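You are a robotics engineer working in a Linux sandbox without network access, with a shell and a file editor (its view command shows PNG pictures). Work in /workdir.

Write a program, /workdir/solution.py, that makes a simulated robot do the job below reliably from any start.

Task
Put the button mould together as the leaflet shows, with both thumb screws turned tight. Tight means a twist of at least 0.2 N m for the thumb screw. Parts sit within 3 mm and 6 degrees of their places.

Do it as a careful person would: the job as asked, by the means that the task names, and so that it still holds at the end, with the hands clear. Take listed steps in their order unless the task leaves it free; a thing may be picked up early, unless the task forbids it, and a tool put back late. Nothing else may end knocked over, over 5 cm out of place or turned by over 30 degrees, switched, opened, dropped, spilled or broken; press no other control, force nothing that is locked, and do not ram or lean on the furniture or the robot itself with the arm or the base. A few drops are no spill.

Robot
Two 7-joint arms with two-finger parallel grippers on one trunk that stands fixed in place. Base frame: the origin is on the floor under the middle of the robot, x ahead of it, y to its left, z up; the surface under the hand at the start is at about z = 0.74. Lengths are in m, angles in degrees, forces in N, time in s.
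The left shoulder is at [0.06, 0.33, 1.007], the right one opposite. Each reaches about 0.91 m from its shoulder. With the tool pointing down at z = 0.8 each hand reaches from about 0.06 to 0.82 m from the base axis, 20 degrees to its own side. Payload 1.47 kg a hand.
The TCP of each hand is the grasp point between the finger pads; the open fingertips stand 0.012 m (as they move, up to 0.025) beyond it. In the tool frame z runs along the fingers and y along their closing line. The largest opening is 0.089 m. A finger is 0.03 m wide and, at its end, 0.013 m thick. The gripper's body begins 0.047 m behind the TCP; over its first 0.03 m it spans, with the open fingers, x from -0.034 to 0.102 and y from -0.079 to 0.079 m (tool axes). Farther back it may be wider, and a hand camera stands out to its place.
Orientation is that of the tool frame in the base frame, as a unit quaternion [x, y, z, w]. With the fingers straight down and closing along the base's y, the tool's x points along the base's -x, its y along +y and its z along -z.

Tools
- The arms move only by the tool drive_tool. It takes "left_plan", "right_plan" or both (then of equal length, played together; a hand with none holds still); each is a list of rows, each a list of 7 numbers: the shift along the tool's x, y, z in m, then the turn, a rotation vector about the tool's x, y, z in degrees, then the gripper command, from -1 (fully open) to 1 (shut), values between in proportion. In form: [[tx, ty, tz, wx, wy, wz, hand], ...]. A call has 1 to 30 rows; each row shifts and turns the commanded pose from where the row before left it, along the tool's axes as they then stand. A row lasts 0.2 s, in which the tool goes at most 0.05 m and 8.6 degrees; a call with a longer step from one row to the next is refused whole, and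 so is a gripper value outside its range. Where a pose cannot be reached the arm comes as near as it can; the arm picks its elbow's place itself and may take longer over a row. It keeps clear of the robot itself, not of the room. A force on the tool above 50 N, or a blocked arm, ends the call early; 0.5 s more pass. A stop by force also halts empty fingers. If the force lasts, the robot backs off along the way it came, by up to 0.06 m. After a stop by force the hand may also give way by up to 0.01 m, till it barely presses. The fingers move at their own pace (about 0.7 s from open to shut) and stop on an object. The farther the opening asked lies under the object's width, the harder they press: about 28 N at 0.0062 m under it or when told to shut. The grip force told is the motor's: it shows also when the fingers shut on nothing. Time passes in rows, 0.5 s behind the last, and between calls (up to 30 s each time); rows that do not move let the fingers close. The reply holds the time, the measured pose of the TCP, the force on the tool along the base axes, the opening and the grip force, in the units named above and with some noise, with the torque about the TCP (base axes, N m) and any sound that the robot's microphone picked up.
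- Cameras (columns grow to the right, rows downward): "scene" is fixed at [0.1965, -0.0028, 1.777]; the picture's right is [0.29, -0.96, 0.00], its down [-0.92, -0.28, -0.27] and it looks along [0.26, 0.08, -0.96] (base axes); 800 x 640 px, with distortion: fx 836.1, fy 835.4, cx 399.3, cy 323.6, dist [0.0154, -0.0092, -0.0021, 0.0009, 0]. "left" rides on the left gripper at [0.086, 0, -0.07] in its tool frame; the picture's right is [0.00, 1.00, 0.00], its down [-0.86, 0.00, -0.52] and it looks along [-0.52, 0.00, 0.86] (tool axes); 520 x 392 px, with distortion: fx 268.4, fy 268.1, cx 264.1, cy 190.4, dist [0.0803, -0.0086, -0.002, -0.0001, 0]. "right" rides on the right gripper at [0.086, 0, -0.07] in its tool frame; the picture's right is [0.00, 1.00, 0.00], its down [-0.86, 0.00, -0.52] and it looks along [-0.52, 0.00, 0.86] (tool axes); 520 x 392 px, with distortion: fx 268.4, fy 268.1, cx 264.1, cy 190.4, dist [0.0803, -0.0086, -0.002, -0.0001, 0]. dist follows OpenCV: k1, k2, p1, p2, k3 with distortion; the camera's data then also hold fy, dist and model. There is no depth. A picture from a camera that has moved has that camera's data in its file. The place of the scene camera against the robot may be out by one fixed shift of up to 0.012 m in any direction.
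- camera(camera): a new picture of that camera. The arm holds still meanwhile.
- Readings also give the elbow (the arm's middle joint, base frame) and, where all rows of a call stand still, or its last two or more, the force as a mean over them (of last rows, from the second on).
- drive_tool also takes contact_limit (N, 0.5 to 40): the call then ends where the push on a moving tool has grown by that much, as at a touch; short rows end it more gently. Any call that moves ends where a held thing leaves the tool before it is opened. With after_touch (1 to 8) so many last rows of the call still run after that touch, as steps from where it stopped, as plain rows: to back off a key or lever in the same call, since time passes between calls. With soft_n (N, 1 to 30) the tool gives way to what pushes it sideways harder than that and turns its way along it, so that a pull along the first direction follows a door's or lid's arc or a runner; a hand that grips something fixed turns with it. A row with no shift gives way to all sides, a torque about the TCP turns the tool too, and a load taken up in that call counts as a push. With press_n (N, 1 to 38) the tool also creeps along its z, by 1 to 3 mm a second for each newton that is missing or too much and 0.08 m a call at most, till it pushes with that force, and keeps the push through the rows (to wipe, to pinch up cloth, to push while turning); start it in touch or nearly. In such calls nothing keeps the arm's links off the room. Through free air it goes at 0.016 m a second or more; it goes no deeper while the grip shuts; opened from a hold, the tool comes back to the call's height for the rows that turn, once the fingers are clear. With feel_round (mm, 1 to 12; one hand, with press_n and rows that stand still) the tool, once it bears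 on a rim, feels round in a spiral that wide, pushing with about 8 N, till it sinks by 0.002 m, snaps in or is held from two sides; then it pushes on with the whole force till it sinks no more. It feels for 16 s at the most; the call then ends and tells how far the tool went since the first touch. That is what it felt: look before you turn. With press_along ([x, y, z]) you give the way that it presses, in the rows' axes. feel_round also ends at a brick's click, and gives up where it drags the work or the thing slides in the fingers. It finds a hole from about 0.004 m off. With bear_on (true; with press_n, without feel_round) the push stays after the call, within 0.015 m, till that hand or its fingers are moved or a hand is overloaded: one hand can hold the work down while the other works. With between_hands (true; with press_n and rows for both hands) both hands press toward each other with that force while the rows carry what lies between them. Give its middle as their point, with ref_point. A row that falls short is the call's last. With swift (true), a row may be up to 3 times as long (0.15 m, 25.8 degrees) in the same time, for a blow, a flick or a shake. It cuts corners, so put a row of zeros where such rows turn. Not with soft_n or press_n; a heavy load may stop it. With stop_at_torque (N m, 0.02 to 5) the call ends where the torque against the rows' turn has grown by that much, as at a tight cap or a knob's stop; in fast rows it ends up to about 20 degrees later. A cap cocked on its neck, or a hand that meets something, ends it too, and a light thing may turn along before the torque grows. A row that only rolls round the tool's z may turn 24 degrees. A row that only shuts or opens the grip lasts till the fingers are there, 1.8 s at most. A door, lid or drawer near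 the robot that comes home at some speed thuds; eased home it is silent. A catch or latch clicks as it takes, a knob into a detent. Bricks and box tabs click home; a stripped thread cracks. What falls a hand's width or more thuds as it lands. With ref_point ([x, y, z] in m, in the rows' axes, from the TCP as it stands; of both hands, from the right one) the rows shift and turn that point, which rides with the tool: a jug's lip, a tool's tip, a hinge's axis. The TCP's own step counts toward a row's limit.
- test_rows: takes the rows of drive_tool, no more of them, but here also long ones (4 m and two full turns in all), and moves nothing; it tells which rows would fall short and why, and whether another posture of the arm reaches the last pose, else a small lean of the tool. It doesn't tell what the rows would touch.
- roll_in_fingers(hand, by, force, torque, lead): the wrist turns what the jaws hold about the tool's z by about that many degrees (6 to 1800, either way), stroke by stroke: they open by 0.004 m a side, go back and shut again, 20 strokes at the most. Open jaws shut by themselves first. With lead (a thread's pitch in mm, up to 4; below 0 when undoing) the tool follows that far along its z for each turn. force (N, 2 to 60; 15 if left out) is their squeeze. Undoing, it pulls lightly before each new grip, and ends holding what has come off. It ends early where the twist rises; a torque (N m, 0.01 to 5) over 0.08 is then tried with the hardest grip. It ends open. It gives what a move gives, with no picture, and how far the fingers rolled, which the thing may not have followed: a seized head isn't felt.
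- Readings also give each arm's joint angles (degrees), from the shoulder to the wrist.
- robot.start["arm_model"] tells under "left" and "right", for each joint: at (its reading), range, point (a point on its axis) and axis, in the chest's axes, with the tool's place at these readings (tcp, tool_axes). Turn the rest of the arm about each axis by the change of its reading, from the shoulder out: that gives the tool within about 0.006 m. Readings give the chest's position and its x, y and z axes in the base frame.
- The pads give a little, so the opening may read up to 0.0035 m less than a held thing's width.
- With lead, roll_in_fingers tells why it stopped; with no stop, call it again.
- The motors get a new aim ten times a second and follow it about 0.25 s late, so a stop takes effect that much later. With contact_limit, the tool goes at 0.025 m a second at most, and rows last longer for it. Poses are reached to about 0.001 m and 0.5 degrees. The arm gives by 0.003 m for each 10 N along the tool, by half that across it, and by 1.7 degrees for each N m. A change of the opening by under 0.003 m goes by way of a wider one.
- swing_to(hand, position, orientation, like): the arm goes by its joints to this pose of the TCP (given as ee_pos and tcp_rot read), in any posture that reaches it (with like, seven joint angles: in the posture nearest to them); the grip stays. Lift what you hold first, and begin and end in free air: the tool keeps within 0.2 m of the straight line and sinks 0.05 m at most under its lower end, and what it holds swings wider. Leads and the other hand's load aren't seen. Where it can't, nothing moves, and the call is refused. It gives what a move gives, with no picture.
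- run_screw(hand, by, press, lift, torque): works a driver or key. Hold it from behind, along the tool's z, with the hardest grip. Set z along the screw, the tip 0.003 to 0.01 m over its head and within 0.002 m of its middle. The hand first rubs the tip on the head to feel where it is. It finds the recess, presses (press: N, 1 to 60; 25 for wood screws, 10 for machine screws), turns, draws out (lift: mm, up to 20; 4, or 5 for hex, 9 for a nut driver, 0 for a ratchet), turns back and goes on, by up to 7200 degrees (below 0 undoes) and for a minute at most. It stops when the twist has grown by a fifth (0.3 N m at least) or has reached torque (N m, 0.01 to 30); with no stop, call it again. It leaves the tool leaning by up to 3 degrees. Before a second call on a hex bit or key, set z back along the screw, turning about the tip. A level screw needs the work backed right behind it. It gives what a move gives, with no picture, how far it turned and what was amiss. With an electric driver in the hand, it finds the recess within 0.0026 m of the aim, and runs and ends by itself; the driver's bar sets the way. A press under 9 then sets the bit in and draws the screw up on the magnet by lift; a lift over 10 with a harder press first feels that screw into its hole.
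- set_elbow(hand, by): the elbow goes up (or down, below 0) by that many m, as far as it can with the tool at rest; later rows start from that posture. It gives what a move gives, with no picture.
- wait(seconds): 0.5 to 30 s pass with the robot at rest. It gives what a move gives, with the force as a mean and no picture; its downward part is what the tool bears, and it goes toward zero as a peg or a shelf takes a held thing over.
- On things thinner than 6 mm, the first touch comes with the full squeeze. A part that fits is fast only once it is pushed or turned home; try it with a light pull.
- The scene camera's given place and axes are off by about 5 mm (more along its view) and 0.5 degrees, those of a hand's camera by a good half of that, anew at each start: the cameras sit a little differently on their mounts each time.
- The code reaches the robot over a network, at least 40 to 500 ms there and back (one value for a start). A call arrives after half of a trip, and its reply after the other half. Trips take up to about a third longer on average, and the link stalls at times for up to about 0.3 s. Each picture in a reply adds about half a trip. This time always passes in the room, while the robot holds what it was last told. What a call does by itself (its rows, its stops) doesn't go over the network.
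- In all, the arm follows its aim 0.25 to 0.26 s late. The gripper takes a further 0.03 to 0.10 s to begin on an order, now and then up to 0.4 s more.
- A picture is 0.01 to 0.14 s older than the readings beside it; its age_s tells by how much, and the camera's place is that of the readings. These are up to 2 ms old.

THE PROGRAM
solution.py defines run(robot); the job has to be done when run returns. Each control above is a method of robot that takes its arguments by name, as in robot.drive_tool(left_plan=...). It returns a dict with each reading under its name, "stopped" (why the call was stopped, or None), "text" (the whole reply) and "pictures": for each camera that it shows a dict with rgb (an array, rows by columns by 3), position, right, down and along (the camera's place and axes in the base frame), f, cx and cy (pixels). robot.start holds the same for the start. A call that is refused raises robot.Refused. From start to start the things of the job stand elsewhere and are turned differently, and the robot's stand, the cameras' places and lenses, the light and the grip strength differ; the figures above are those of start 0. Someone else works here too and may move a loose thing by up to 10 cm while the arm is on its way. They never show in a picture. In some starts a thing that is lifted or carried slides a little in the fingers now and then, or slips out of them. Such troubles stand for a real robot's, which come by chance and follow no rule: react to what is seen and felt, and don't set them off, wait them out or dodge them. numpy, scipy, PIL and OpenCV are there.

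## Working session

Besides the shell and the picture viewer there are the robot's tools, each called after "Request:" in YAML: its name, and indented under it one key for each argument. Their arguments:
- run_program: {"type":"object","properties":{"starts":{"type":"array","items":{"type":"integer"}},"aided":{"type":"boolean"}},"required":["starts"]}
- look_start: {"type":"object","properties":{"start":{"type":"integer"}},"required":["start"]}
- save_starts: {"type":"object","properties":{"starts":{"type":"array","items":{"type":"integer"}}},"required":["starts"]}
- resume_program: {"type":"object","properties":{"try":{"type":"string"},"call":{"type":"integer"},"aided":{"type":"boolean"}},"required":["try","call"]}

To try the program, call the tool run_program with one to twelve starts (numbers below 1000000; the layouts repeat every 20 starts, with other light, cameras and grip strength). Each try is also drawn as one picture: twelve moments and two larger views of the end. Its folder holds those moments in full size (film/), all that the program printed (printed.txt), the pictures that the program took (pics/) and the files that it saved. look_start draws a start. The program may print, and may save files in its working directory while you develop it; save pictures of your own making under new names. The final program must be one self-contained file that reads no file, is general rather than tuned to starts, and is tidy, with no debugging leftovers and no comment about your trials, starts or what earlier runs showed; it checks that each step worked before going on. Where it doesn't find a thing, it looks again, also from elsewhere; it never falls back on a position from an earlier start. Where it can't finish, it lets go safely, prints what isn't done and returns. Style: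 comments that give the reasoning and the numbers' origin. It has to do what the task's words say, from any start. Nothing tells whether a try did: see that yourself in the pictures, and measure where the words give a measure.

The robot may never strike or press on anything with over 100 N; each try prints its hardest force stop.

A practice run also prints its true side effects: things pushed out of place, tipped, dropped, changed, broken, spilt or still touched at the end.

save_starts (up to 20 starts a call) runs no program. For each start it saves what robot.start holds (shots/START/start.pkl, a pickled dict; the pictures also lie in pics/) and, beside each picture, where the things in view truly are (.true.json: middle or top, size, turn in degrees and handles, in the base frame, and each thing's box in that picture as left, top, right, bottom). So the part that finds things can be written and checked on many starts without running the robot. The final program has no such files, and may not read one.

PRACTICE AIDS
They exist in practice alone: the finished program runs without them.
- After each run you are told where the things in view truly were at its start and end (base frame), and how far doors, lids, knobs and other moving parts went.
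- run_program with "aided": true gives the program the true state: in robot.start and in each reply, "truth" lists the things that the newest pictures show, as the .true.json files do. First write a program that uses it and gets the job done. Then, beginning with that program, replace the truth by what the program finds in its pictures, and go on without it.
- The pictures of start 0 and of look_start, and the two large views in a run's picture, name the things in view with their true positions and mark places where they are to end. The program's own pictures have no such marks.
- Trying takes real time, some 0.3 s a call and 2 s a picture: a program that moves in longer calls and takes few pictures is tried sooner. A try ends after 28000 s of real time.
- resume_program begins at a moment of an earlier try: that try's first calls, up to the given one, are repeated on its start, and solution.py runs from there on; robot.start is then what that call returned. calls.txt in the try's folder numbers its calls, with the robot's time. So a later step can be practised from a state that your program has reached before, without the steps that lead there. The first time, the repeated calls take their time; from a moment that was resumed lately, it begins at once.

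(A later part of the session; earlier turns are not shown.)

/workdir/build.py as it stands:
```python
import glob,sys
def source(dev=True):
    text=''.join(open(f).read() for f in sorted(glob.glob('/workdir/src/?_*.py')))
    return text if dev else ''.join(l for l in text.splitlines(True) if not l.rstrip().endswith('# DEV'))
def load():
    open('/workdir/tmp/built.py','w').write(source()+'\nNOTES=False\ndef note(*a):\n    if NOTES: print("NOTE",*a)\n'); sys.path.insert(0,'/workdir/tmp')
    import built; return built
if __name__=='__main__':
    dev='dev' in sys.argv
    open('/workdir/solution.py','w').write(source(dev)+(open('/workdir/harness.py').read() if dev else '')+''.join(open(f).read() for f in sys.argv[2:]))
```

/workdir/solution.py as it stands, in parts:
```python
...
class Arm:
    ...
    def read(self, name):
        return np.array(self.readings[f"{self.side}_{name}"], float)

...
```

```bash
cd /workdir; cat src/f_view.py src/g_find.py
```

```text
# ---------------------------------------------------------------- pictures

def ramp(value, low, high):
    return np.clip((value - low) / (high - low), 0, 1)


def paint(mask, points, value):
    cv2.fillConvexPoly(mask, cv2.convexHull(np.clip(points, -4000, 4000).round().astype(np.int32)), value)


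class View:
    """A hand camera's picture.

    It is placed by the hand's own readings, not by the place that comes with it: for the right
    arm the two differ by 1.5 mm, more than a hole forgives.
    """

    def __init__(self, arm, picture, other):
        self.arm, self.tool, self.lens = arm, arm.pose, picture
        self.rgb = picture["rgb"].astype(np.float32)
        self.clear = np.ones(self.rgb.shape[:2], np.uint8)      # where no hand or arm is in the way
        knuckles = [[(-PAD, .012 * side, -.085), (PAD, .07 * side, -.045)] for side in (-1, 1)]
        for box in [*hand_boxes(arm.opening, arm.opening)[2:], *np.array(knuckles)]:
            paint(self.clear, self.project(carry(self.tool, corners_of([box]))), 0)
        self.clear[-12:] = 0                                    # the gripper's body
        cube = np.array([*product((-1, 1), repeat=3)])
        centres, radii = other.balls(other.joints[None])
        self.clear &= 1 - self.shadow([*(centres[0, :, None] + radii[:, None, None] * cube),
                                       *(carry(other.pose, corners_of([box])) for box in hand_boxes(0, WIDEST))])
        self.clear = cv2.erode(self.clear, np.ones((7, 7)))
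        self.cues = self.colour_cues()

    def colour_cues(self):
        """Maps from 0 to 1 of each material.

        In logs of red and of blue over green, the mat reads (-0.72, -0.4), grey (0.05, -0.1),
        copper (0.58, -0.67), brass (0.3, -0.9) and the springs (-0.36, 0.37); the light and the
        camera move these by up to 0.1. Brightness is taken against the mat's.
        """
        red, green, blue = np.moveaxis(np.log(cv2.GaussianBlur(self.rgb, (0, 0), .7) + 6), -1, 0)
        warm, cool = red - green, blue - green
        mat = self.clear & (warm <= np.percentile(warm[self.clear > 0], 15))
        bright = green - np.median(green[mat > 0])
        plain = np.minimum(ramp(cool, .15, 0), ramp(warm - cool, .65, .45))
        return {"mat": np.minimum(ramp(warm, -.3, -.42), plain),
                "pale": np.minimum(ramp(bright, -.5, .05), ramp(warm, -.22, -.05)),
                "copper": ramp(warm - cool, .45, .75),
                "blue": ramp(cool, 0, .18),
                "black": np.minimum(plain, np.maximum(   # a screw's end faces mirror the mat
                    np.minimum(ramp(warm, -.4, -.15), ramp(bright, .25, -.15)), ramp(bright, -.7, -1.1)))}

    def place(self, mount=None):
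        return self.tool @ self.arm.camera @ nudge(self.arm.mount if mount is None else mount)

    def project(self, points, mount=None):
        """Pixels (column, row) of points in the base frame; OpenCV's lens model."""
        place = self.place(mount)
        x, y, z = np.moveaxis((points - place[:3, 3]) @ place[:3, :3], -1, 0)
        x, y = x / np.maximum(z, 1e-4), y / np.maximum(z, 1e-4)
        k1, k2, p1, p2, k3 = self.lens["dist"]
        r2 = np.minimum(x * x + y * y, 2.5)             # beyond the picture's corners it would fold
        radial = 1 + r2 * (k1 + r2 * (k2 + r2 * k3))
        xy, xx, yy = np.clip(x * y, -2, 2), np.minimum(x * x, 2), np.minimum(y * y, 2)
        return np.stack([self.lens["f"] * (x * radial + 2 * p1 * xy + p2 * (r2 + 2 * xx)) + self.lens["cx"],
                         self.lens["fy"] * (y * radial + 2 * p2 * xy + p1 * (r2 + 2 * yy)) + self.lens["cy"]],
                        -1)

    def sample(self, image, pixels):
        """An image's values at pixels in a two-dimensional array; 0 outside the picture."""
        return cv2.remap(image.astype(np.float32), np.clip(pixels, -9, 999).astype(np.float32), None,
                         cv2.INTER_LINEAR)

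    def sees(self, points):
        return self.sample(self.clear, self.project(points)[None])[0] > .99

    def shadow(self, shapes):
        """A mask of where these convex clouds of points stand in the picture."""
        mask = np.zeros_like(self.clear)
        for points in shapes:
            if (carry(inverse(self.place()), points)[:, 2] > .02).all():
                paint(mask, self.project(points), 1)
        return mask


# ---------------------------------------------------------------- finding things roughly

class Chart:
    """One cue on a level plane, put together from several views. Rows run along x, columns along y."""

    def __init__(self, views, cue, height, window, step, hidden=()):
        self.step = step
        xs, ys = (np.arange(a, b, step) for a, b in zip(*window))
        self.grid = np.stack(np.meshgrid(xs, ys, [BENCH + height], indexing="ij"), -1)[:, :, 0]
        total, seen, self.most = np.zeros((3, len(xs), len(ys)), np.float32)
        for view in views:
            pixels = view.project(self.grid)
            # Steep views count most: in them a tall thing covers little but its own place.
            steep = unit(view.place()[:3, 3] - self.grid)[..., 2]
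            weight = view.sample(view.clear > view.shadow(hidden), pixels) * (steep > .45) * steep ** 6
            values = view.sample(view.cues[cue], pixels)
            total += weight * values
            seen += weight
            self.most = np.maximum(self.most, values * (weight > 0))
        self.values = total / np.maximum(seen, 1e-6)

    def match(self, pattern, reach, angles, count):
        """The best places of a pattern, a function of x and y in its own frame: (score, pose)."""
        ticks = self.step * np.arange(-int(reach / self.step), int(reach / self.step) + 1)
        x, y = np.meshgrid(ticks, ticks, indexing="ij")
        best, turned = np.full(self.values.shape, -9.), np.zeros(self.values.shape)
        for angle in angles:
            c, s = np.cos(np.radians(angle)), np.sin(np.radians(angle))
            score = cv2.filter2D(self.values, -1, pattern(c * x + s * y, c * y - s * x).astype(np.float32),
                                 borderType=cv2.BORDER_CONSTANT)
            turned[score > best] = angle
            best = np.maximum(best, score)
        found = []
        for _ in range(count):
            peak = np.unravel_index(best.argmax(), best.shape)
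            found.append((best[peak], shift(self.grid[peak]) @ turn(Z, turned[peak])))
            best[np.linalg.norm(self.grid - self.grid[peak], axis=2) < max(.018, reach / 2)] = -9
        return found


def share(region):
    return region / max(region.sum(), 1)


def block_pattern(block):
    """Scores 1 for a pale face with dark holes and a dark margin."""
    def pattern(x, y):
        beyond = np.maximum(abs(x) - block.half[0], abs(y) - block.half[1])
        holes = np.any([np.hypot(x - a, y - b) < radius for a, b, radius in block.holes], axis=0)
        weight = min(.5, 6 * holes.sum() / (beyond < 0).sum())
        return (share((beyond < 0) & ~holes) - weight * share(holes)
                - (1 - weight) * share((beyond > 0) & (beyond < .012)))
    return pattern


def leaflet_pattern(x, y):
    """The lowest 3 cm of the leaflet, with bare mat before and beside it."""
    sheet = (x > 0) & (x < .03) & (abs(y) < LEAFLET_HALF)
    before = (x < 0) & (x > -.02) & (abs(y) < LEAFLET_HALF)
    beside = (x > 0) & (x < .02) & (abs(y) > LEAFLET_HALF) & (abs(y) < LEAFLET_HALF + .04)
    return share(sheet) - .8 * share(before) - .2 * share(beside)


def standing_pattern(kind):
    def pattern(x, y):
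        beyond = np.hypot(x, y) - kind.radius(kind.face)
        return share(beyond < 0) - .7 * share((beyond > .002) & (beyond < .008))
    return pattern


def lying_pattern(kind):
    def pattern(x, y):
        beyond = np.maximum(abs(y) - kind.radius(x + kind.length / 2), abs(x) - kind.length / 2)
        return share(beyond < 0) - share((beyond > .002) & (beyond < .008))
    return pattern


def lying_pose(kind, middle):
    """The pose of a part that lies with its middle at this place and its top toward the place's x.

    It rests on its widest ring and, if it is top-heavy like a screw, on its foot.
    """
    widest = max(kind.profile, key=lambda ring: ring[1])
    rise = np.arctan2(widest[1] - kind.radius(.001), widest[0]) if kind is SCREW else 0
    axis = np.cos(rise) * middle[:3, 0] + np.sin(rise) * Z
    level = BENCH + widest[1] * np.cos(rise) + (kind.length / 2 - widest[0]) * np.sin(rise)
    return along(np.append(middle[:2, 3], level) - kind.length / 2 * axis, axis)


# ---------------------------------------------------------------- measuring by edges

def circle(count):
    """Points on a unit circle, and its tangents there."""
    angles = np.linspace(0, 2 * np.pi, count, endpoint=False)
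    points = np.column_stack([np.cos(angles), np.sin(angles), 0 * angles])
    return points, np.cross(Z, points)


def block_outline(block, rim):
    """Points on the edges of a block's face, and tangents that have the face on their right."""
    points, tangents = [], []
    for x, y, radius in block.holes:
        ring, tangent = circle(int(12 + 1500 * radius))
        points.append((x, y, 0) + radius * ring)
        tangents.append(tangent)
    corners = np.array([(1, 1, 0), (1, -1, 0), (-1, -1, 0), (-1, 1, 0), (1, 1, 0)]) * (*block.half, 0)
    for a, b in zip(corners, corners[1:]) if rim else ():
        points.append(np.linspace(a, b, int(np.linalg.norm(b - a) / .005))[1:-1])
        tangents.append(np.tile(unit(b - a), (len(points[-1]), 1)))
    return np.vstack(points), np.vstack(tangents)


def part_shapes(kind, pose):
    """A part as a row of convex pieces."""
    hoops = carry(pose, rings(kind, 24))
    return [np.vstack(pair) for pair in zip(hoops, hoops[1:])]


def part_outline(kind, pose, view, floor):
    """Points on a round part's outline as a view shows it above the floor, and their tangents."""
    eye = carry(inverse(pose), view.place()[None, :3, 3])[0]
    heights = np.arange(.0015, kind.length - .001, .002)
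    radii = kind.radius(heights)
    slopes = (kind.radius(heights + .0005) - kind.radius(heights - .0005)) / .001
    grazing = (radii + slopes * (eye[2] - heights)) / np.hypot(*eye[:2])    # cosine of the flank's angle
    flank = (abs(slopes) < .6) & (abs(grazing) < .95)
    points, tangents, faces = [], [], []
    for side in (-1, 1):
        angles = np.arctan2(eye[1], eye[0]) + side * np.arccos(grazing[flank])
        outward = np.column_stack([np.cos(angles), np.sin(angles), 0 * angles])
        points.append(radii[flank, None] * outward + heights[flank, None] * Z)
        tangents.append(slopes[flank, None] * outward + Z)
        faces.append(np.zeros(len(angles), bool))
    for height in kind.rims:
        ring, tangent = circle(int(16 + 1800 * kind.radius(height)))
        points.append(kind.radius(height) * ring + height * Z)
        tangents.append(tangent)
        # The rim of an end that faces the camera shows all round.
        faces.append(np.full(len(ring), height == kind.face and eye[2] > height + .01))
    points, tangents, faces = map(np.concatenate, (points, tangents, faces))
    placed = carry(pose, points)
    pixels, normals = across(view, placed, tangents @ pose[:3, :3].T)
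    beside = view.sample(view.shadow(part_shapes(kind, pose)), pixels + 1.6 * np.array([normals, -normals]))
    keep = (faces | (beside.min(0) < .5)) & (placed[:, 2] > floor)
    return points[keep], tangents[keep]


def across(view, points, tangents):
    """The pixels of points on an edge, and the unit directions across it in the picture."""
    pixels = view.project(points)
    way = unit(view.project(points + 1e-4 * tangents) - pixels + 1e-9)
    return pixels, np.column_stack([-way[:, 1], way[:, 0]])


def edges_near(view, pixels, normals, reach, signed):
    """How far along each normal the strongest edge lies, to a fraction of a pixel; and if one does.

    A signed edge is one where the red grows along the normal, as from a hole or the mat to a face.
    """
    steps = np.arange(-reach - 2, reach + 2.01, .25)
    lines = view.sample(view.rgb, pixels[:, None] + steps[:, None] * normals[:, None])
    slopes = 4 * gaussian_filter1d(lines, 3, axis=1, order=1)[:, 7:-7]
    slopes = slopes[..., 0] if signed else np.linalg.norm(slopes, axis=2) / np.sqrt(3)
    steps = steps[7:-7]
    before, middle, after = slopes[:, :-2], slopes[:, 1:-1], slopes[:, 2:]
    peaks = np.where((middle >= before) & (middle > after), middle, 0)
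    pick = np.arange(len(pixels)), (peaks * np.exp(-.7 * (steps[1:-1] / reach) ** 2)).argmax(1)
    bend = np.minimum(before[pick] - 2 * middle[pick] + after[pick], -1e-6)
    offsets = steps[1:-1][pick[1]] + .25 * np.clip(.5 * (before[pick] - after[pick]) / bend, -1, 1)
    return offsets, peaks[pick] > 1.2 + .02 * lines.mean((1, 2))        # the grain stays under this


SLIDE, SLIDE_AND_TURN, STAND_FREE = np.eye(6)[:2], np.eye(6)[[0, 1, 5]], np.eye(6)[[0, 1, 2, 5]]


def fit(views, thing, pose, freedoms, doubt, floor=0., calibrate=False):
    """Moves a thing's pose until its edges lie on those in the pictures.

    `freedoms` are rows of shifts and turns in the base's axes, and `doubt` is how far off the
    pose may be. With `calibrate`, the camera's place on the hand is fitted too. Gives the pose and
    the share of its edges that were found within a pixel.
    """
    flat, arm = isinstance(thing, Block), views[0].arm
    middle = shift(pose[:3, 3] + (0 if flat else thing.length / 2 * pose[:3, 2]))
    count, first = len(freedoms), pose

    def moved(x):
        return middle @ nudge(x[:count] @ freedoms) @ inverse(middle) @ first

    def marks(pose, doubt):
        for view in views:
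            points, tangents = (block_outline(thing, not calibrate) if flat
                                else part_outline(thing, pose, view, floor))
            seen = view.sees(carry(pose, points)) if len(points) else []
            if np.sum(seen) > 8:
                pixels, normals = across(view, carry(pose, points[seen]), tangents[seen] @ pose[:3, :3].T)
                reach = max(1.5, doubt * view.lens["f"] / np.linalg.norm(view.place()[:3, 3] - middle[:3, 3]))
                offsets, found = edges_near(view, pixels, normals, reach, flat)
                yield view, points[seen], pixels + offsets[:, None] * normals, normals, found, offsets, reach

    def misfit(x, marked):
        errors = [((view.project(carry(moved(x), points), x[count:] if calibrate else None) - edges)
                   * normals).sum(1)[found] / max(.3, reach / 4)
                  for view, points, edges, normals, found, _, reach in marked]
        return np.concatenate([*errors, x / .01])       # what the edges leave open stays as it was

    x = np.zeros(count + 6 * calibrate)
    if calibrate:
        x[count:] = arm.mount
    for share_of_doubt in (1, .6, .35, .2, .1):
        x = least_squares(misfit, x, args=([*marks(moved(x), doubt * share_of_doubt)],), loss="cauchy",
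                          x_scale=1e-3, max_nfev=12).x
        if calibrate:
            arm.mount = x[count:]
    hits = [found & (abs(offsets) < 1) for *_, found, offsets, _ in marks(moved(x), 0)]
    return moved(x), np.concatenate(hits).mean() if hits else 0.


# ---------------------------------------------------------------- finding the things

REACHABLE = ((.1, -.62), (.98, .68))    # the corners of what both hands can reach


def steepest(views, point, count=3):
    """The views that show a point most nearly from above."""
    showing = [view for view in views if view.sees(point[None])[0]]
    return sorted(showing, key=lambda view: -unit(view.place()[:3, 3] - point)[2])[:count]


def brightness(views, points):
    return np.mean([view.sample(view.rgb[..., 0], view.project(points)[None])[0] for view in views], 0)


def find_limits(room, views):
    """Finds the leaflet and the mat's ends: the bench's edge, the wall and the next workplace."""
    chart = Chart(views, "mat", 0, REACHABLE, .003)
    mat, xs, ys = chart.most > .5, chart.grid[:, 0, 0], chart.grid[0, :, 1]
    rows = mat.mean(1) > .2
    front = xs[rows.argmax()]
    columns = mat[(xs > front + .03) & (xs < front + .35)].mean(0) > .6
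    if not (rows.any() and columns.any()):
        return False
    room.front, room.neighbour, room.wall = front, ys[columns].min(), ys[columns].max()
    chart = Chart(views, "pale", 0, room.window, .004)
    (score, pose), = chart.match(leaflet_pattern, LEAFLET_HALF + .05, range(-40, 41), 1)
    note("limits", room.front, room.neighbour, room.wall, pose[:2, 3], score)  # DEV
    room.leaflet = pose if score > .6 else None
    return score > .6


def find_block(room, views, block):
    """Puts a block into the room, if the views show it."""
    room.blocks.pop(block, None)
    chart = Chart(views, "pale", block.top, room.window, .002, room.shapes(parts=False))
    best, most = None, .6
    for _, guess in chart.match(block_pattern(block), np.hypot(*block.half) + .012,
                                range(0, 360 if block is RACK else 180, 4), 3):
        above = steepest(views, guess[:3, 3], 1)
        if above and not room.block_at(guess[:3, 3]):
            # With its height left free, the fit forgives a camera that is not yet calibrated.
            pose, score = fit(above, block, guess, STAND_FREE, .008)
            if score > most and abs(pose[2, 3] - guess[2, 3]) < .012:
                best, most = shift((guess[2, 3] - pose[2, 3]) * Z) @ pose, score
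    if best is None:
        return
    above = steepest(views, best[:3, 3], 2)
    if block in (BASE, PLATE):          # their ends differ only by the pin's hole, which shows dark
        (x, y), = PIN_HOLES
        hole, opposite = brightness(above[:1], carry(best, np.array([(x, y, 0), (-x, -y, 0)])))
        best = best @ turn(Z, 180 * (hole > opposite))
    room.blocks[block], _ = fit(above, block, best, SLIDE_AND_TURN, .003)


def measure(room, views, part, doubt):
    """The part as the views show it near where it is thought to be."""
    pose, score = fit(views, part.kind, part.pose, SLIDE if part.stands else SLIDE_AND_TURN, doubt,
                      room.floor_at(part.middle) + .001)
    return Part(part.kind, pose, score)


def guesses(room, views, kind, standing, window):
    """Parts that the colours suggest, standing or lying on the bench."""
    height = kind.face if standing else kind.width / 2
    taller = [shape for shape in room.shapes() if shape[:, 2].max() > BENCH + height]
    chart = Chart(views, kind.cue, height, window, .002, taller)
    if standing:
        places = chart.match(standing_pattern(kind), .024, [0], kind.count + 4)
    else:
        places = chart.match(lying_pattern(kind), kind.length / 2 + .012, range(0, 360, 8), kind.count + 4)
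    places = [place for score, place in places if score > .2 and not room.block_at(place[:3, 3])]
    if standing:
        return [Part(kind, shift((*place[:2, 3], BENCH))) for place in places]
    return [Part(kind, lying_pose(kind, place @ turn(Z, flip))) for place in places for flip in (0, 180)]


def homes(room, kind):
    """The pillars come in their rack, and the pin in its block."""
    block, places = {PILLAR: (RACK, RACK_PLACES), PIN: (STAND, ((0, 0),))}.get(kind, (None, ()))
    return [Part(kind, room.blocks[block] @ shift((*place, -block.top))) for place in places
            if block in room.blocks]


def overlap(a, b):
    along_a, along_b = (np.linspace(part.at(.004), part.at(part.kind.length - .004), 12) for part in (a, b))
    return np.linalg.norm(along_a[:, None] - along_b, axis=2).min() < .008


def find_parts(room, views, window):
    """Replaces what is known of the loose parts in a window by what the views show.

    True parts show 0.7 or more of their edges and chance fits up to 0.5; a pale pillar in its pale
    rack shows 0.5 or more, and its empty hole up to 0.35.
    """
    def inside(part):
        return (window[0] < part.middle[:2]).all() and (part.middle[:2] < window[1]).all()

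    room.loose = [part for part in room.loose if not inside(part)]
    for kind in KINDS:
        # A spring looks much the same standing or lying, so both are weighed at once.
        ways = {SPRING: [(True, False)], SCREW: [(False,)]}.get(kind, [(), (True,), (False,)])
        for stances in ways:
            if not room.missing(kind):
                break
            parts = [part for standing in stances for part in guesses(room, views, kind, standing, window)]
            parts = [measure(room, above, part, .004) for part in (parts if stances else homes(room, kind))
                     if inside(part) and (above := steepest(views, part.middle))]
            note(kind.name, stances, [(np.round(p.middle[:2] * 1000).tolist(), round(float(p.score), 2)) for p in parts])  # DEV
            for part in sorted(parts, key=lambda part: -part.score):
                if (part.score > (.6 if stances else .42) and room.missing(kind)
                        and not any(overlap(part, other) for other in room.loose)):
                    room.loose.append(part)
```

```bash
cd /workdir; cat src/h_hands.py src/i_survey.py src/j_job.py
```

```text
# ---------------------------------------------------------------- moving about

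class Hands:
    """Both arms, moved only along ways that the room allows."""

    def __init__(self, robot):
        self.robot = robot
        readings = dict(robot.start)
        self.left, self.right = self.arms = [Arm(robot, readings, side) for side in ("left", "right")]
        self.room = Room(self.arms)

    def other(self, arm):
        return self.right if arm is self.left else self.left

    def by_nearness(self, point):
        return sorted(self.arms, key=lambda arm: apart(arm.points[0], point))

    def busy_first(self):
        return sorted(self.arms, key=lambda arm: -abs(arm.joints - arm.resting).max())

    def look(self, arm):
        return View(arm, self.robot.camera(camera=arm.side)["pictures"][arm.side], self.other(arm))

    def swing(self, arm, joints, goal, halvings=3):
        """One swing. The robot may refuse a long one that it takes in pieces."""
        try:
            stopped = arm.swing(joints, goal)
        except self.robot.Refused as refusal:
            if not halvings:
                raise Trouble(f"the {arm.side} arm refused a swing: {refusal}") from None
            half = (arm.joints + joints) / 2
            self.swing(arm, half, arm.forward(half[None])[0][0], halvings - 1)
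            return self.swing(arm, joints, goal, halvings - 1)
        if stopped:
            raise Trouble(f"a swing of the {arm.side} arm was stopped: {stopped}")

    def travel(self, arm, joints, goal):
        """Swings to a posture; tells whether there was a free way."""
        route = self.room.route(arm, joints)
        if route is not None:
            for via in route[:-1]:
                self.swing(arm, via, arm.forward(via[None])[0][0])
            self.swing(arm, joints, goal)
        return route is not None

    def go(self, reach):
        """Goes to the top of a reach. One hand works at a time, while the other rests."""
        self.rest(self.other(reach.arm))
        if not self.travel(reach.arm, reach.joints, reach.high):
            raise Trouble(f"the {reach.arm.side} arm has no free way")

    def go_to_any(self, arm, poses):
        """Goes to the handiest of these poses; tells whether there was one."""
        poses, outline = np.array(poses), corners_of(hand_boxes(arm.opening, arm.opening))
        found = self.room.stances(arm, poses, poses, outline, arm.joints)[:4]
        if found:
            self.rest(self.other(arm))
        return any(self.travel(arm, joints, poses[k]) for _, k, joints in found)

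    def rest(self, arm):
        if abs(arm.joints - arm.resting).max() > .02:
            if not self.travel(arm, arm.resting, arm.forward(arm.resting[None])[0][0]):
                raise Trouble(f"the {arm.side} arm has no free way back")
            arm.resting = arm.joints

    def make_room(self):
        """Draws both hands back to their own sides, above all that may stand on the bench."""
        height = BENCH + LEAFLET_HEIGHT + .06
        for arm in self.arms:
            if arm.pose[2, 3] < height - .03:
                arm.rise(height - .02 - arm.pose[2, 3])
                arm.resting = arm.joints
        for arm, spot in ((self.right, (.33, -.42, height)), (self.left, (.3, .3, height))):
            if not self.go_to_any(arm, [shift(spot) @ turn(Z, 180) @ DOWN]):
                raise Trouble(f"the {arm.side} arm cannot be drawn back")
            arm.resting = arm.joints

    def look_down(self, arm, x, y, height):
        """A picture from straight above a point, or None if the hand cannot get there."""
        for yaws in ((180,), (150, 210), (120, 240, 90, 270, 0)):
            cameras = [shift((x, y, BENCH + height)) @ turn(Z, yaw) @ DOWN @ turn(Z, 90) for yaw in yaws]
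            if self.go_to_any(arm, np.array(cameras) @ inverse(arm.camera)):
                return self.look(arm)
        return None


# ---------------------------------------------------------------- taking stock

class Survey(Hands):
    """Fills the room with what the hand cameras show."""

    HEIGHT = .43                # of the camera over the bench: the fingers then clear the leaflet

    def views_from(self, spots, height=HEIGHT):
        """Pictures from above these spots, each by the hand on its side."""
        views = []
        for arm in self.busy_first():
            own = [spot for spot in spots if self.by_nearness(spot)[0] is arm]
            while own:
                own.sort(key=lambda spot: -apart(spot, arm.pose[:3, 3]))
                views.append(self.look_down(arm, *own.pop(), height))
        return [view for view in views if view]

    def explore(self):
        """Finds the bench's limits and the blocks, and calibrates both cameras on the base."""
        room, views = self.room, []
        self.make_room()
        for spots in (product((.38, .64), (.2, -.2)), product((.3, .5, .7), (.3, .03, -.25))):
            views += self.views_from([*spots])
            if find_limits(room, views):
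                find_block(room, views, BASE)
                if BASE in room.blocks:
                    break
        else:
            raise Trouble("the bench with the mould's base was not found")
        close = [view for arm in self.busy_first()
                 for view in self.calibrate(arm, [view for view in views if view.arm is arm])]
        room.blocks[BASE], _ = fit(close, BASE, room.blocks[BASE], SLIDE_AND_TURN, .002)
        self.take_stock()

    def calibrate(self, arm, far):
        """Looks at the base from three sides, so that the camera's error and the base's part."""
        base, close = self.room.blocks[BASE], []
        for height, yaws in ((.15, (90, 180, 270)), (.19, (225, 135, 45))):
            for yaw in yaws:
                if any(self.go_to_any(arm, [shift((*base[:2, 3], BENCH + height)) @ turn(Z, yaw + more) @ DOWN])
                       for more in (0, 20, -20, 40, -40)):
                    close.append(self.look(arm))
            arm.mount = np.zeros(6)
            _, score = fit(close + far, BASE, base, SLIDE_AND_TURN, .008, calibrate=True)
            note("calibrated", arm.side, len(close), score, arm.mount * 1000)  # DEV
            if score > .8 and len(close) > 2:
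                return close
        raise Trouble(f"the {arm.side} camera could not be calibrated on the base")

    def take_stock(self):
        """Finds all loose things afresh, from more places while any is missing."""
        room, views = self.room, []
        y = room.blocks[BASE][1, 3]
        for behind, beside in (((.08, .33), (.34, .09, -.22)), ((.05, .2, .45), (.38, .21, -.06, -.36))):
            views += self.views_from([(room.front + a, y + b) for a, b in product(behind, beside)])
            for block in (PLATE, RACK, STAND):
                if not (block is PLATE and self.plate_is_on):
                    find_block(room, views, block)
            if PLATE in room.blocks and not len(room.rest):
                room.rest = carry(room.blocks[PLATE], REST)
            find_parts(room, views, room.window)
            note("stock", {b.name: np.round(p[:2, 3] * 1000).tolist() for b, p in room.blocks.items()}, [room.missing(k) for k in KINDS])  # DEV
            if PLATE in room.blocks and not any(map(room.missing, KINDS)):
                return


# ---------------------------------------------------------------- the job

def mouth_of(kind):
    """How far over its seat a thing is when it first meets the mould."""
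    pillars = PILLAR.length + PILLAR.seat
    return {SPRING: pillars, PLATE: pillars - SPRING.length, SCREW: PLATE_SEAT}.get(kind, .02)


class Job(Survey):
    plate_is_on = False

    # -- taking

    def plan(self, thing, sources, targets, holds, cloud):
        """The two ends of a carry, for the nearer hand if it can do it."""
        for arm in self.by_nearness(sources[0, :3, 3]):
            if found := plan_carry(self.room, thing, sources, targets, holds, cloud, [arm]):
                note("plan", thing.name, arm.side, [(round(180 - lean_of(r.low)), round(r.cost, 1), r.opening) for r in found])  # DEV
                return found
        return None

    def check(self, arm, thing, pose, doubt):
        """A thing's pose as the hand now sees it."""
        view = self.look(arm)
        if thing is PLATE:
            seen, score = fit([view], PLATE, pose, SLIDE_AND_TURN, doubt)
        else:
            part = measure(self.room, [view], Part(thing, pose), doubt)
            seen, score = part.pose, part.score
        note("check", thing.name, pose[:3, 3] * 1000, (seen - pose)[:3, 3] * 1000, round(score, 2))  # DEV
        if score < .45 or apart(seen[:3, 3], pose[:3, 3]) > 2 * doubt:
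            raise Trouble(f"the {thing.name} is not seen where it was")
        return seen

    def approach(self, thing, reach):
        """Brings the open fingers round a thing, looking twice on the way. Gives its pose."""
        arm = reach.arm
        arm.fingers(reach.opening)
        self.go(reach)
        pose = self.check(arm, thing, reach.thing, .004)
        top = carry(pose, skin(thing))[:, 2].max()
        tips = carry(reach.low, corners_of(hand_boxes(reach.opening, reach.opening)))[:, 2].min()
        over = shift((top + .008 - tips) * Z)
        arm.line(over @ pose @ reach.hold)
        pose = self.check(arm, thing, pose, .003)
        arm.settle(over @ pose @ reach.hold)
        arm.line(pose @ reach.hold, .01, contact_limit=8)
        if arm.pose[2, 3] - (pose @ reach.hold)[2, 3] > .003:
            raise Trouble(f"the fingers met something on their way round the {thing.name}")
        return pose

    def take(self, thing, reach):
        """Grips and lifts a thing. Gives the tool's pose in the thing's frame."""
        arm = reach.arm
        pose = self.approach(thing, reach)
        arm.fingers(0)
        # The fingers centre the thing between them; the rest of the hand's error stays in the hold.
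        error = inverse(pose @ reach.hold) @ arm.pose
        hold = reach.hold @ shift(error[:3, 3] * (1, 0, 1)) @ turn(Y, np.degrees(error[0, 2]))
        note("hold", error[:3, 3] * 1000, hold.tolist())  # DEV
        self.feel_grip(arm, thing)
        self.look(arm)  # DEV
        arm.load = carry(inverse(hold), skin(thing)[::20])
        arm.rise(.04 if thing is PIN else .025, .01)
        arm.rise(reach.high[2, 3] - arm.pose[2, 3])
        self.feel_grip(arm, thing)
        self.look(arm)  # DEV
        return hold

    def feel_grip(self, arm, thing):
        width = EYE_WIDTH if thing is PLATE else thing.width
        if abs(arm.opening - width) > .004:
            raise Trouble(f"the fingers stand {arm.opening * 1000:.0f} mm apart and do not hold the {thing.name}")

    # -- leaving

    def insert(self, thing, reach, hold):
        """Lowers a held thing into its seat, feeling for the opening if it lands on the rim."""
        arm, mouth = reach.arm, mouth_of(thing)
        self.go(reach)
        self.feel_grip(arm, thing)
        home = reach.thing @ hold
        above = shift((mouth + .012) * Z) @ home
        arm.line(above)
        self.look(arm)  # DEV
        arm.settle(above)
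        self.feel_grip(arm, thing)
        arm.line(shift(-.002 * Z) @ home, .01, contact_limit=5)
        note("left over", (arm.pose - home)[:3, 3] * 1000)  # DEV
        for radius in (3, 5):
            if arm.pose[2, 3] - home[2, 3] > .004:
                # 3 N: a harder push turns a slim part in the fingers.
                arm.drive([np.zeros(6)] * 2, press_n=3, feel_round=radius, press_along=(-arm.pose[2, :3]).tolist())
                note("left over", (arm.pose - home)[:3, 3] * 1000)  # DEV
        self.feel_grip(arm, thing)
        if arm.pose[2, 3] - home[2, 3] > .004:
            self.look(arm)  # DEV
            raise Trouble(f"the {thing.name} stops {(arm.pose - home)[2, 3] * 1000:.0f} mm short of its seat")

    def set_down(self, thing, reach, hold):
        arm = reach.arm
        self.go(reach)
        self.feel_grip(arm, thing)
        arm.line(shift(.02 * Z) @ reach.thing @ hold)
        arm.line(shift(-.002 * Z) @ reach.thing @ hold, .004, contact_limit=3)
        self.release(reach)

    def release(self, reach):
        arm = reach.arm
        arm.fingers(reach.opening)
        arm.load = np.zeros((0, 3))
        arm.rise(.02, .007)
        arm.rise(reach.high[2, 3] - arm.pose[2, 3])

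    # -- the leaflet's steps

    def plan_part(self, part, targets, cloud, tilts=(30, 42, 54, 66)):
        sources, holds = ((spun(part.pose), standing_holds(part.kind)) if part.stands
                          else (part.pose[None], lying_holds(part, tilts)))
        return self.plan(part.kind, sources, targets, [*holds], cloud)

    def move_aside(self, part, seats):
        """Puts a part where it can be taken to its seat, if no single grip suits both ends."""
        kind, cloud = part.kind, self.room.cloud(part)
        for spot, yaw in product(self.room.free_spots(cloud), (0,) if part.stands else (180, 135, 225)):
            moved = Part(kind, shift(spot) if part.stands else lying_pose(kind, shift(spot) @ turn(Z, yaw)))
            targets = spun(moved.pose) if part.stands else moved.pose[None]
            if self.plan_part(moved, seats, cloud) and (found := self.plan_part(part, targets, cloud, (66, 81, 96, 111))):
                take, leave = found
                self.set_down(kind, leave, self.take(kind, take))
                part.pose = moved.pose
                return self.plan_part(part, seats, cloud)
        return None

    def fit_part(self, kind, hole):
        room = self.room
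        # A screw is first stood in its hole; it reaches its seat by turning.
        seat = room.blocks[BASE] @ shift((*hole, 0 if kind is SCREW else kind.seat))
        parts = sorted((part for part in room.loose if part.kind is kind),
                       key=lambda part: (not part.stands, apart(part.middle, seat[:3, 3])))
        for aside, part in product((False, True), parts):
            found = (self.move_aside(part, spun(seat)) if aside
                     else self.plan_part(part, spun(seat), room.cloud(part)))
            if found:
                break
        else:
            raise Trouble(f"no {kind.name} is within reach" if parts else f"no {kind.name} was found")
        take, leave = found
        self.insert(kind, leave, self.take(kind, take))
        self.release(leave)
        room.loose.remove(part)
        pose, score = fit([self.look(leave.arm)], kind, seat, np.eye(6)[2:3], .002,
                          room.blocks[BASE][2, 3] + (PLATE_SEAT if kind is SCREW else 0) + .001)
        note("seated", kind.name, (pose - seat)[2, 3] * 1000, round(score, 2))  # DEV
        room.fitted.append(Part(kind, seat))

    def fit_plate(self):
        room = self.room
        if PLATE not in room.blocks:
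            raise Trouble("the stripper plate was not found")
        seat = room.blocks[BASE] @ shift(PLATE_SEAT * Z)
        holds = [(0, shift((.01 + tip_of(EYE_WIDTH)) * Z) @ turn(Z, yaw) @ DOWN) for yaw in (0, 180)]
        found = self.plan(PLATE, room.blocks[PLATE][None], seat[None], holds, room.cloud(PLATE))
        if not found:
            raise Trouble("the stripper plate is not within reach")
        take, leave = found
        self.insert(PLATE, leave, self.take(PLATE, take))
        self.release(leave)
        pose, score = fit([self.look(leave.arm)], PLATE, seat, np.eye(6), .002)
        note("seated plate", (pose - seat)[:3, 3] * 1000, lean_of(pose), round(score, 2))  # DEV
        room.blocks[PLATE], self.plate_is_on = seat, True

    def tighten(self, screw):
        room = self.room
        hold = next(standing_holds(SCREW))[1]
        for arm in self.busy_first():
            if reach := best_reach(room, arm, SCREW, spun(screw.pose), hold, room.cloud(screw), arm.joints, (.007,), .06):
                break
        else:
            raise Trouble("a thumb screw is not within reach")
        self.approach(SCREW, reach)
        for _ in range(5):
            reply = arm.call("roll_in_fingers", hand=arm.side, by=1440, lead=1.25, torque=.35)
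            if reply["stopped"]:
                break
        self.release(reach)
        seat = room.seat(SCREW, carry(inverse(room.blocks[BASE]), screw.pose[None, :3, 3])[0, :2])
        pose, score = fit([self.look(arm)], SCREW, seat, np.eye(6)[2:3], .003, room.blocks[PLATE][2, 3] + .001)
        note("tight", (pose - seat)[2, 3] * 1000, round(score, 2))  # DEV
        screw.pose = seat

    # -- the whole

    def recover(self):
        """Brings the hands up empty and looks at the bench afresh."""
        for arm in self.arms:
            if len(arm.load) and arm.opening > .004:
                self.look(arm)  # DEV
                raise RuntimeError("still holding")
            arm.load = np.zeros((0, 3))
            if arm.pose[2, 3] < SAFE + .05:
                arm.fingers(max(arm.opening + .008, arm.aim))
                arm.rise(SAFE + .06 - arm.pose[2, 3], .015)
            arm.fingers(WIDEST)
        self.take_stock()

    def persist(self, step, *arguments):
        for tries_left in (2, 1, 0):
            try:
                return step(*arguments)
            except Trouble as trouble:
                print(f"{trouble}" + ("; looking again" if tries_left else ""))
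                note("TROUBLE", trouble)  # DEV
                if not tries_left:
                    raise
                self.recover()

    def assemble(self):
        self.explore()
        for kind in (CORE, PIN, PILLAR, SPRING):
            for hole in SEATS[kind][::-1]:
                self.persist(self.fit_part, kind, hole)
        self.persist(self.fit_plate)
        for hole in SCREW_HOLES:
            self.persist(self.fit_part, SCREW, hole)
        for screw in self.room.fitted[-2:] + self.room.fitted[-2:-1]:
            self.persist(self.tighten, screw)


def run(robot):
    job = Job(robot)
    try:
        job.assemble()
        print("The mould is assembled and both thumb screws are tight.")
    except Trouble as trouble:
        print(f"Not done: {trouble}")
    for arm in job.busy_first():
        job.rest(arm)
```

```bash
cd /workdir; python3 build.py dev; python3 -c "import ast;ast.parse(open('solution.py').read())"; cat dev_log.py dev_world.py; cat tmp/plan_all.py; ls runs
```

```text
import pickle, sys, types, re, numpy as np
sys.path.insert(0,'/workdir')
import build; S=build.load()
def logviews(run):
    """arms (mount zero) and a View for each picture of a logged run"""
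    L=pickle.load(open(f'/workdir/runs/{run}/log.pkl','rb'))
    if L[0]['name']=='start': r=L[0]['reply']; L=L[1:]
    else: r=pickle.load(open(f'/workdir/shots/{run.split("start")[1]}/start.pkl','rb'))
    rob=types.SimpleNamespace(start=r); rd=dict(r)
    arms={h:S.Arm(rob,rd,h) for h in('left','right')}; out=[]
    for e in L:
        r=e['reply']
        if e['name']=='camera':
            h=e['args']['camera']
            if h=='scene': continue
            v=S.View(arms[h],r['pictures'][h],arms['right' if h=='left' else 'left']); v.n=e['n']; v.truth=r.get('truth'); v.opening=arms[h].opening; v.rd=dict(rd); out.append(v)
        else: rd.update({k:v for k,v in r.items() if k.startswith(('left_','right_'))})
    return arms,out
def bgr(v): return np.ascontiguousarray(v.rgb[...,::-1].astype(np.uint8))
def show(v):
    c=v.cues; im=np.zeros(v.rgb.shape)
    for k,col in dict(mat=(0,90,0),pale=(150,150,150),copper=(0,110,255),blue=(255,60,0),black=(200,0,200)).items(): im+=c[k][...,None]*col
    im[v.clear==0]=im[v.clear==0]*.3+30
    return np.clip(im,0,255).astype(np.uint8)
from dev_log import *
from built import *
from dev_truth import truth_of
import os, json
os.chdir('/workdir')
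np.set_printoptions(precision=2,suppress=True,linewidth=200)
def P(p): return f"({p[0,3]*1000:.1f},{p[1,3]*1000:.1f},{np.degrees(np.arctan2(p[1,0],p[0,0])):.1f})"
def world(run):
    """calibrated views and the room's blocks of a logged run (first 12 pictures)"""
    arms,V=logviews(run); room=Room(list(arms.values())); f=f'tmp/world_{run}.pkl'
    if os.path.exists(f):
        d=pickle.load(open(f,'rb'))
        for h,a in arms.items(): a.mount=d['mount'][h]
        room.front,room.wall,room.neighbour,room.leaflet=d['lim']; room.blocks={b:d['blocks'][b.name] for b in (BASE,PLATE,RACK,STAND) if b.name in d['blocks']}
        return room,V
    find_limits(room,V[:6]); find_block(room,V[:6],BASE)
    for a in arms.values(): fit([v for v in V[:12] if v.arm is a],BASE,room.blocks[BASE],SLIDE_AND_TURN,.008,calibrate=True)
    room.blocks[BASE],_=fit(V[6:12],BASE,room.blocks[BASE],SLIDE_AND_TURN,.002)
    for b in (PLATE,RACK,STAND): find_block(room,V[:6],b)
    pickle.dump(dict(mount={h:a.mount for h,a in arms.items()},lim=(room.front,room.wall,room.neighbour,room.leaflet),blocks={b.name:p for b,p in room.blocks.items()}),open(f,'wb'))
    return room,V
NAMES={'copper core':CORE,'die spring':SPRING,'guide pillar':PILLAR,'brass locating pin':PIN,'thumb screw':SCREW}
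def truth(start):
    T=truth_of(start%20+20)
    for o in truth_of(start%20):
        if not any(o['name']==p['name'] and np.allclose(o['centre'],p['centre'],atol=6e-3) for p in T): T.append(o)
    return T
RUNS=[f'012_start{s}' for s in (23,24,25,26,29,30,34,35)]
"""Runs the whole job on the kinematic stand-in with true places instead of pictures."""
import sys; sys.path.insert(0,'/workdir')
from dev_world import *
import built as B, fake, time
def layout(job,s):
    T=truth(s); room=job.room
    pil=sorted([o for o in T if o['name']=='guide pillar'],key=lambda o:o['centre'][1])
    pl=next(o for o in T if o['name']=='stripper plate'); pin=next(o for o in T if 'pin' in o['name'])
    bx,by=BASES[s%20]
    room.front,room.wall,room.neighbour=bx-.14,by+.492,by-.51
    room.leaflet=shift((bx+.255,by+.02,BENCH))
    room.blocks={BASE:shift((bx,by,.78)),PLATE:shift((*pl['centre'][:2],.762))@turn(Z,pl['yaw']+90),STAND:shift((*pin['centre'][:2],.78))@turn(Z,pin['yaw']-90),
      RACK:shift((*np.mean([o['centre'][:2] for o in pil],0),.758))@turn(Z,pil[0]['yaw']-90)@shift((.028,0,0))}
    room.rest=carry(room.blocks[PLATE],REST)
    for o in T:
        k=NAMES.get(o['name'])
        if k: room.loose.append(Part(k,lying_pose(k,shift(o['centre'])@turn(Z,o['yaw']-90)) if k is SCREW else shift((*o['centre'][:2],BENCH))))
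    back=max(p.middle[0]+.05 for p in room.loose if abs(p.middle[1]-by)<.22); room.leaflet[0,3]=max(room.leaflet[0,3],back)
BASES={0:(.44,-.01),1:(.54,-.01),2:(.39,.04),3:(.39,-.01),4:(.54,-.01),5:(.34,.04),6:(.34,-.01),7:(.39,-.01),8:(.44,.09),9:(.34,.04),10:(.54,-.01),11:(.34,-.01),12:(.44,.04),13:(.44,-.01),14:(.39,-.01),15:(.54,-.01),16:(.39,-.01),17:(.34,-.01),18:(.44,-.01),19:(.44,-.01)}
class J(B.Job):
    def explore(self):
        layout(self,self.s)
        self.make_room()
    def check(self,arm,thing,pose,doubt): return pose
    def feel_grip(self,arm,thing): pass
    def look(self,arm): return None
    def recover(self): raise Trouble('stop')
B.fit=lambda views,thing,pose,*a,**k:(pose,1.)
notes=[]
B.note=lambda *a: notes.append(a)
if __name__=='__main__':
  for s in map(int,sys.argv[1:]):
    notes.clear(); t=time.time(); job=J(fake.Fake(B,s)); job.s=s
    try: job.assemble(); res='ok'
    except Trouble as e: res='FAIL'
    print(s,res,round(time.time()-t),' '.join(f"{n[1].split()[-1][:3]}{n[2][0].upper()}{n[3][0][0]}/{n[3][1][0]}:{n[3][0][1]+n[3][1][1]:.0f}" for n in notes if n[0]=='plan' and (n[3][0][0] or n[3][1][0] or n[3][0][1]+n[3][1][1]>3)),flush=True)
002_start0
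003_start0
004_start0
005_start0
006_start0
007_start0
008_start0
009_start0
011_start1
011_start11
011_start17
011_start2
012_start23
012_start24
012_start25
012_start26
012_start29
012_start30
012_start34
012_start35
```

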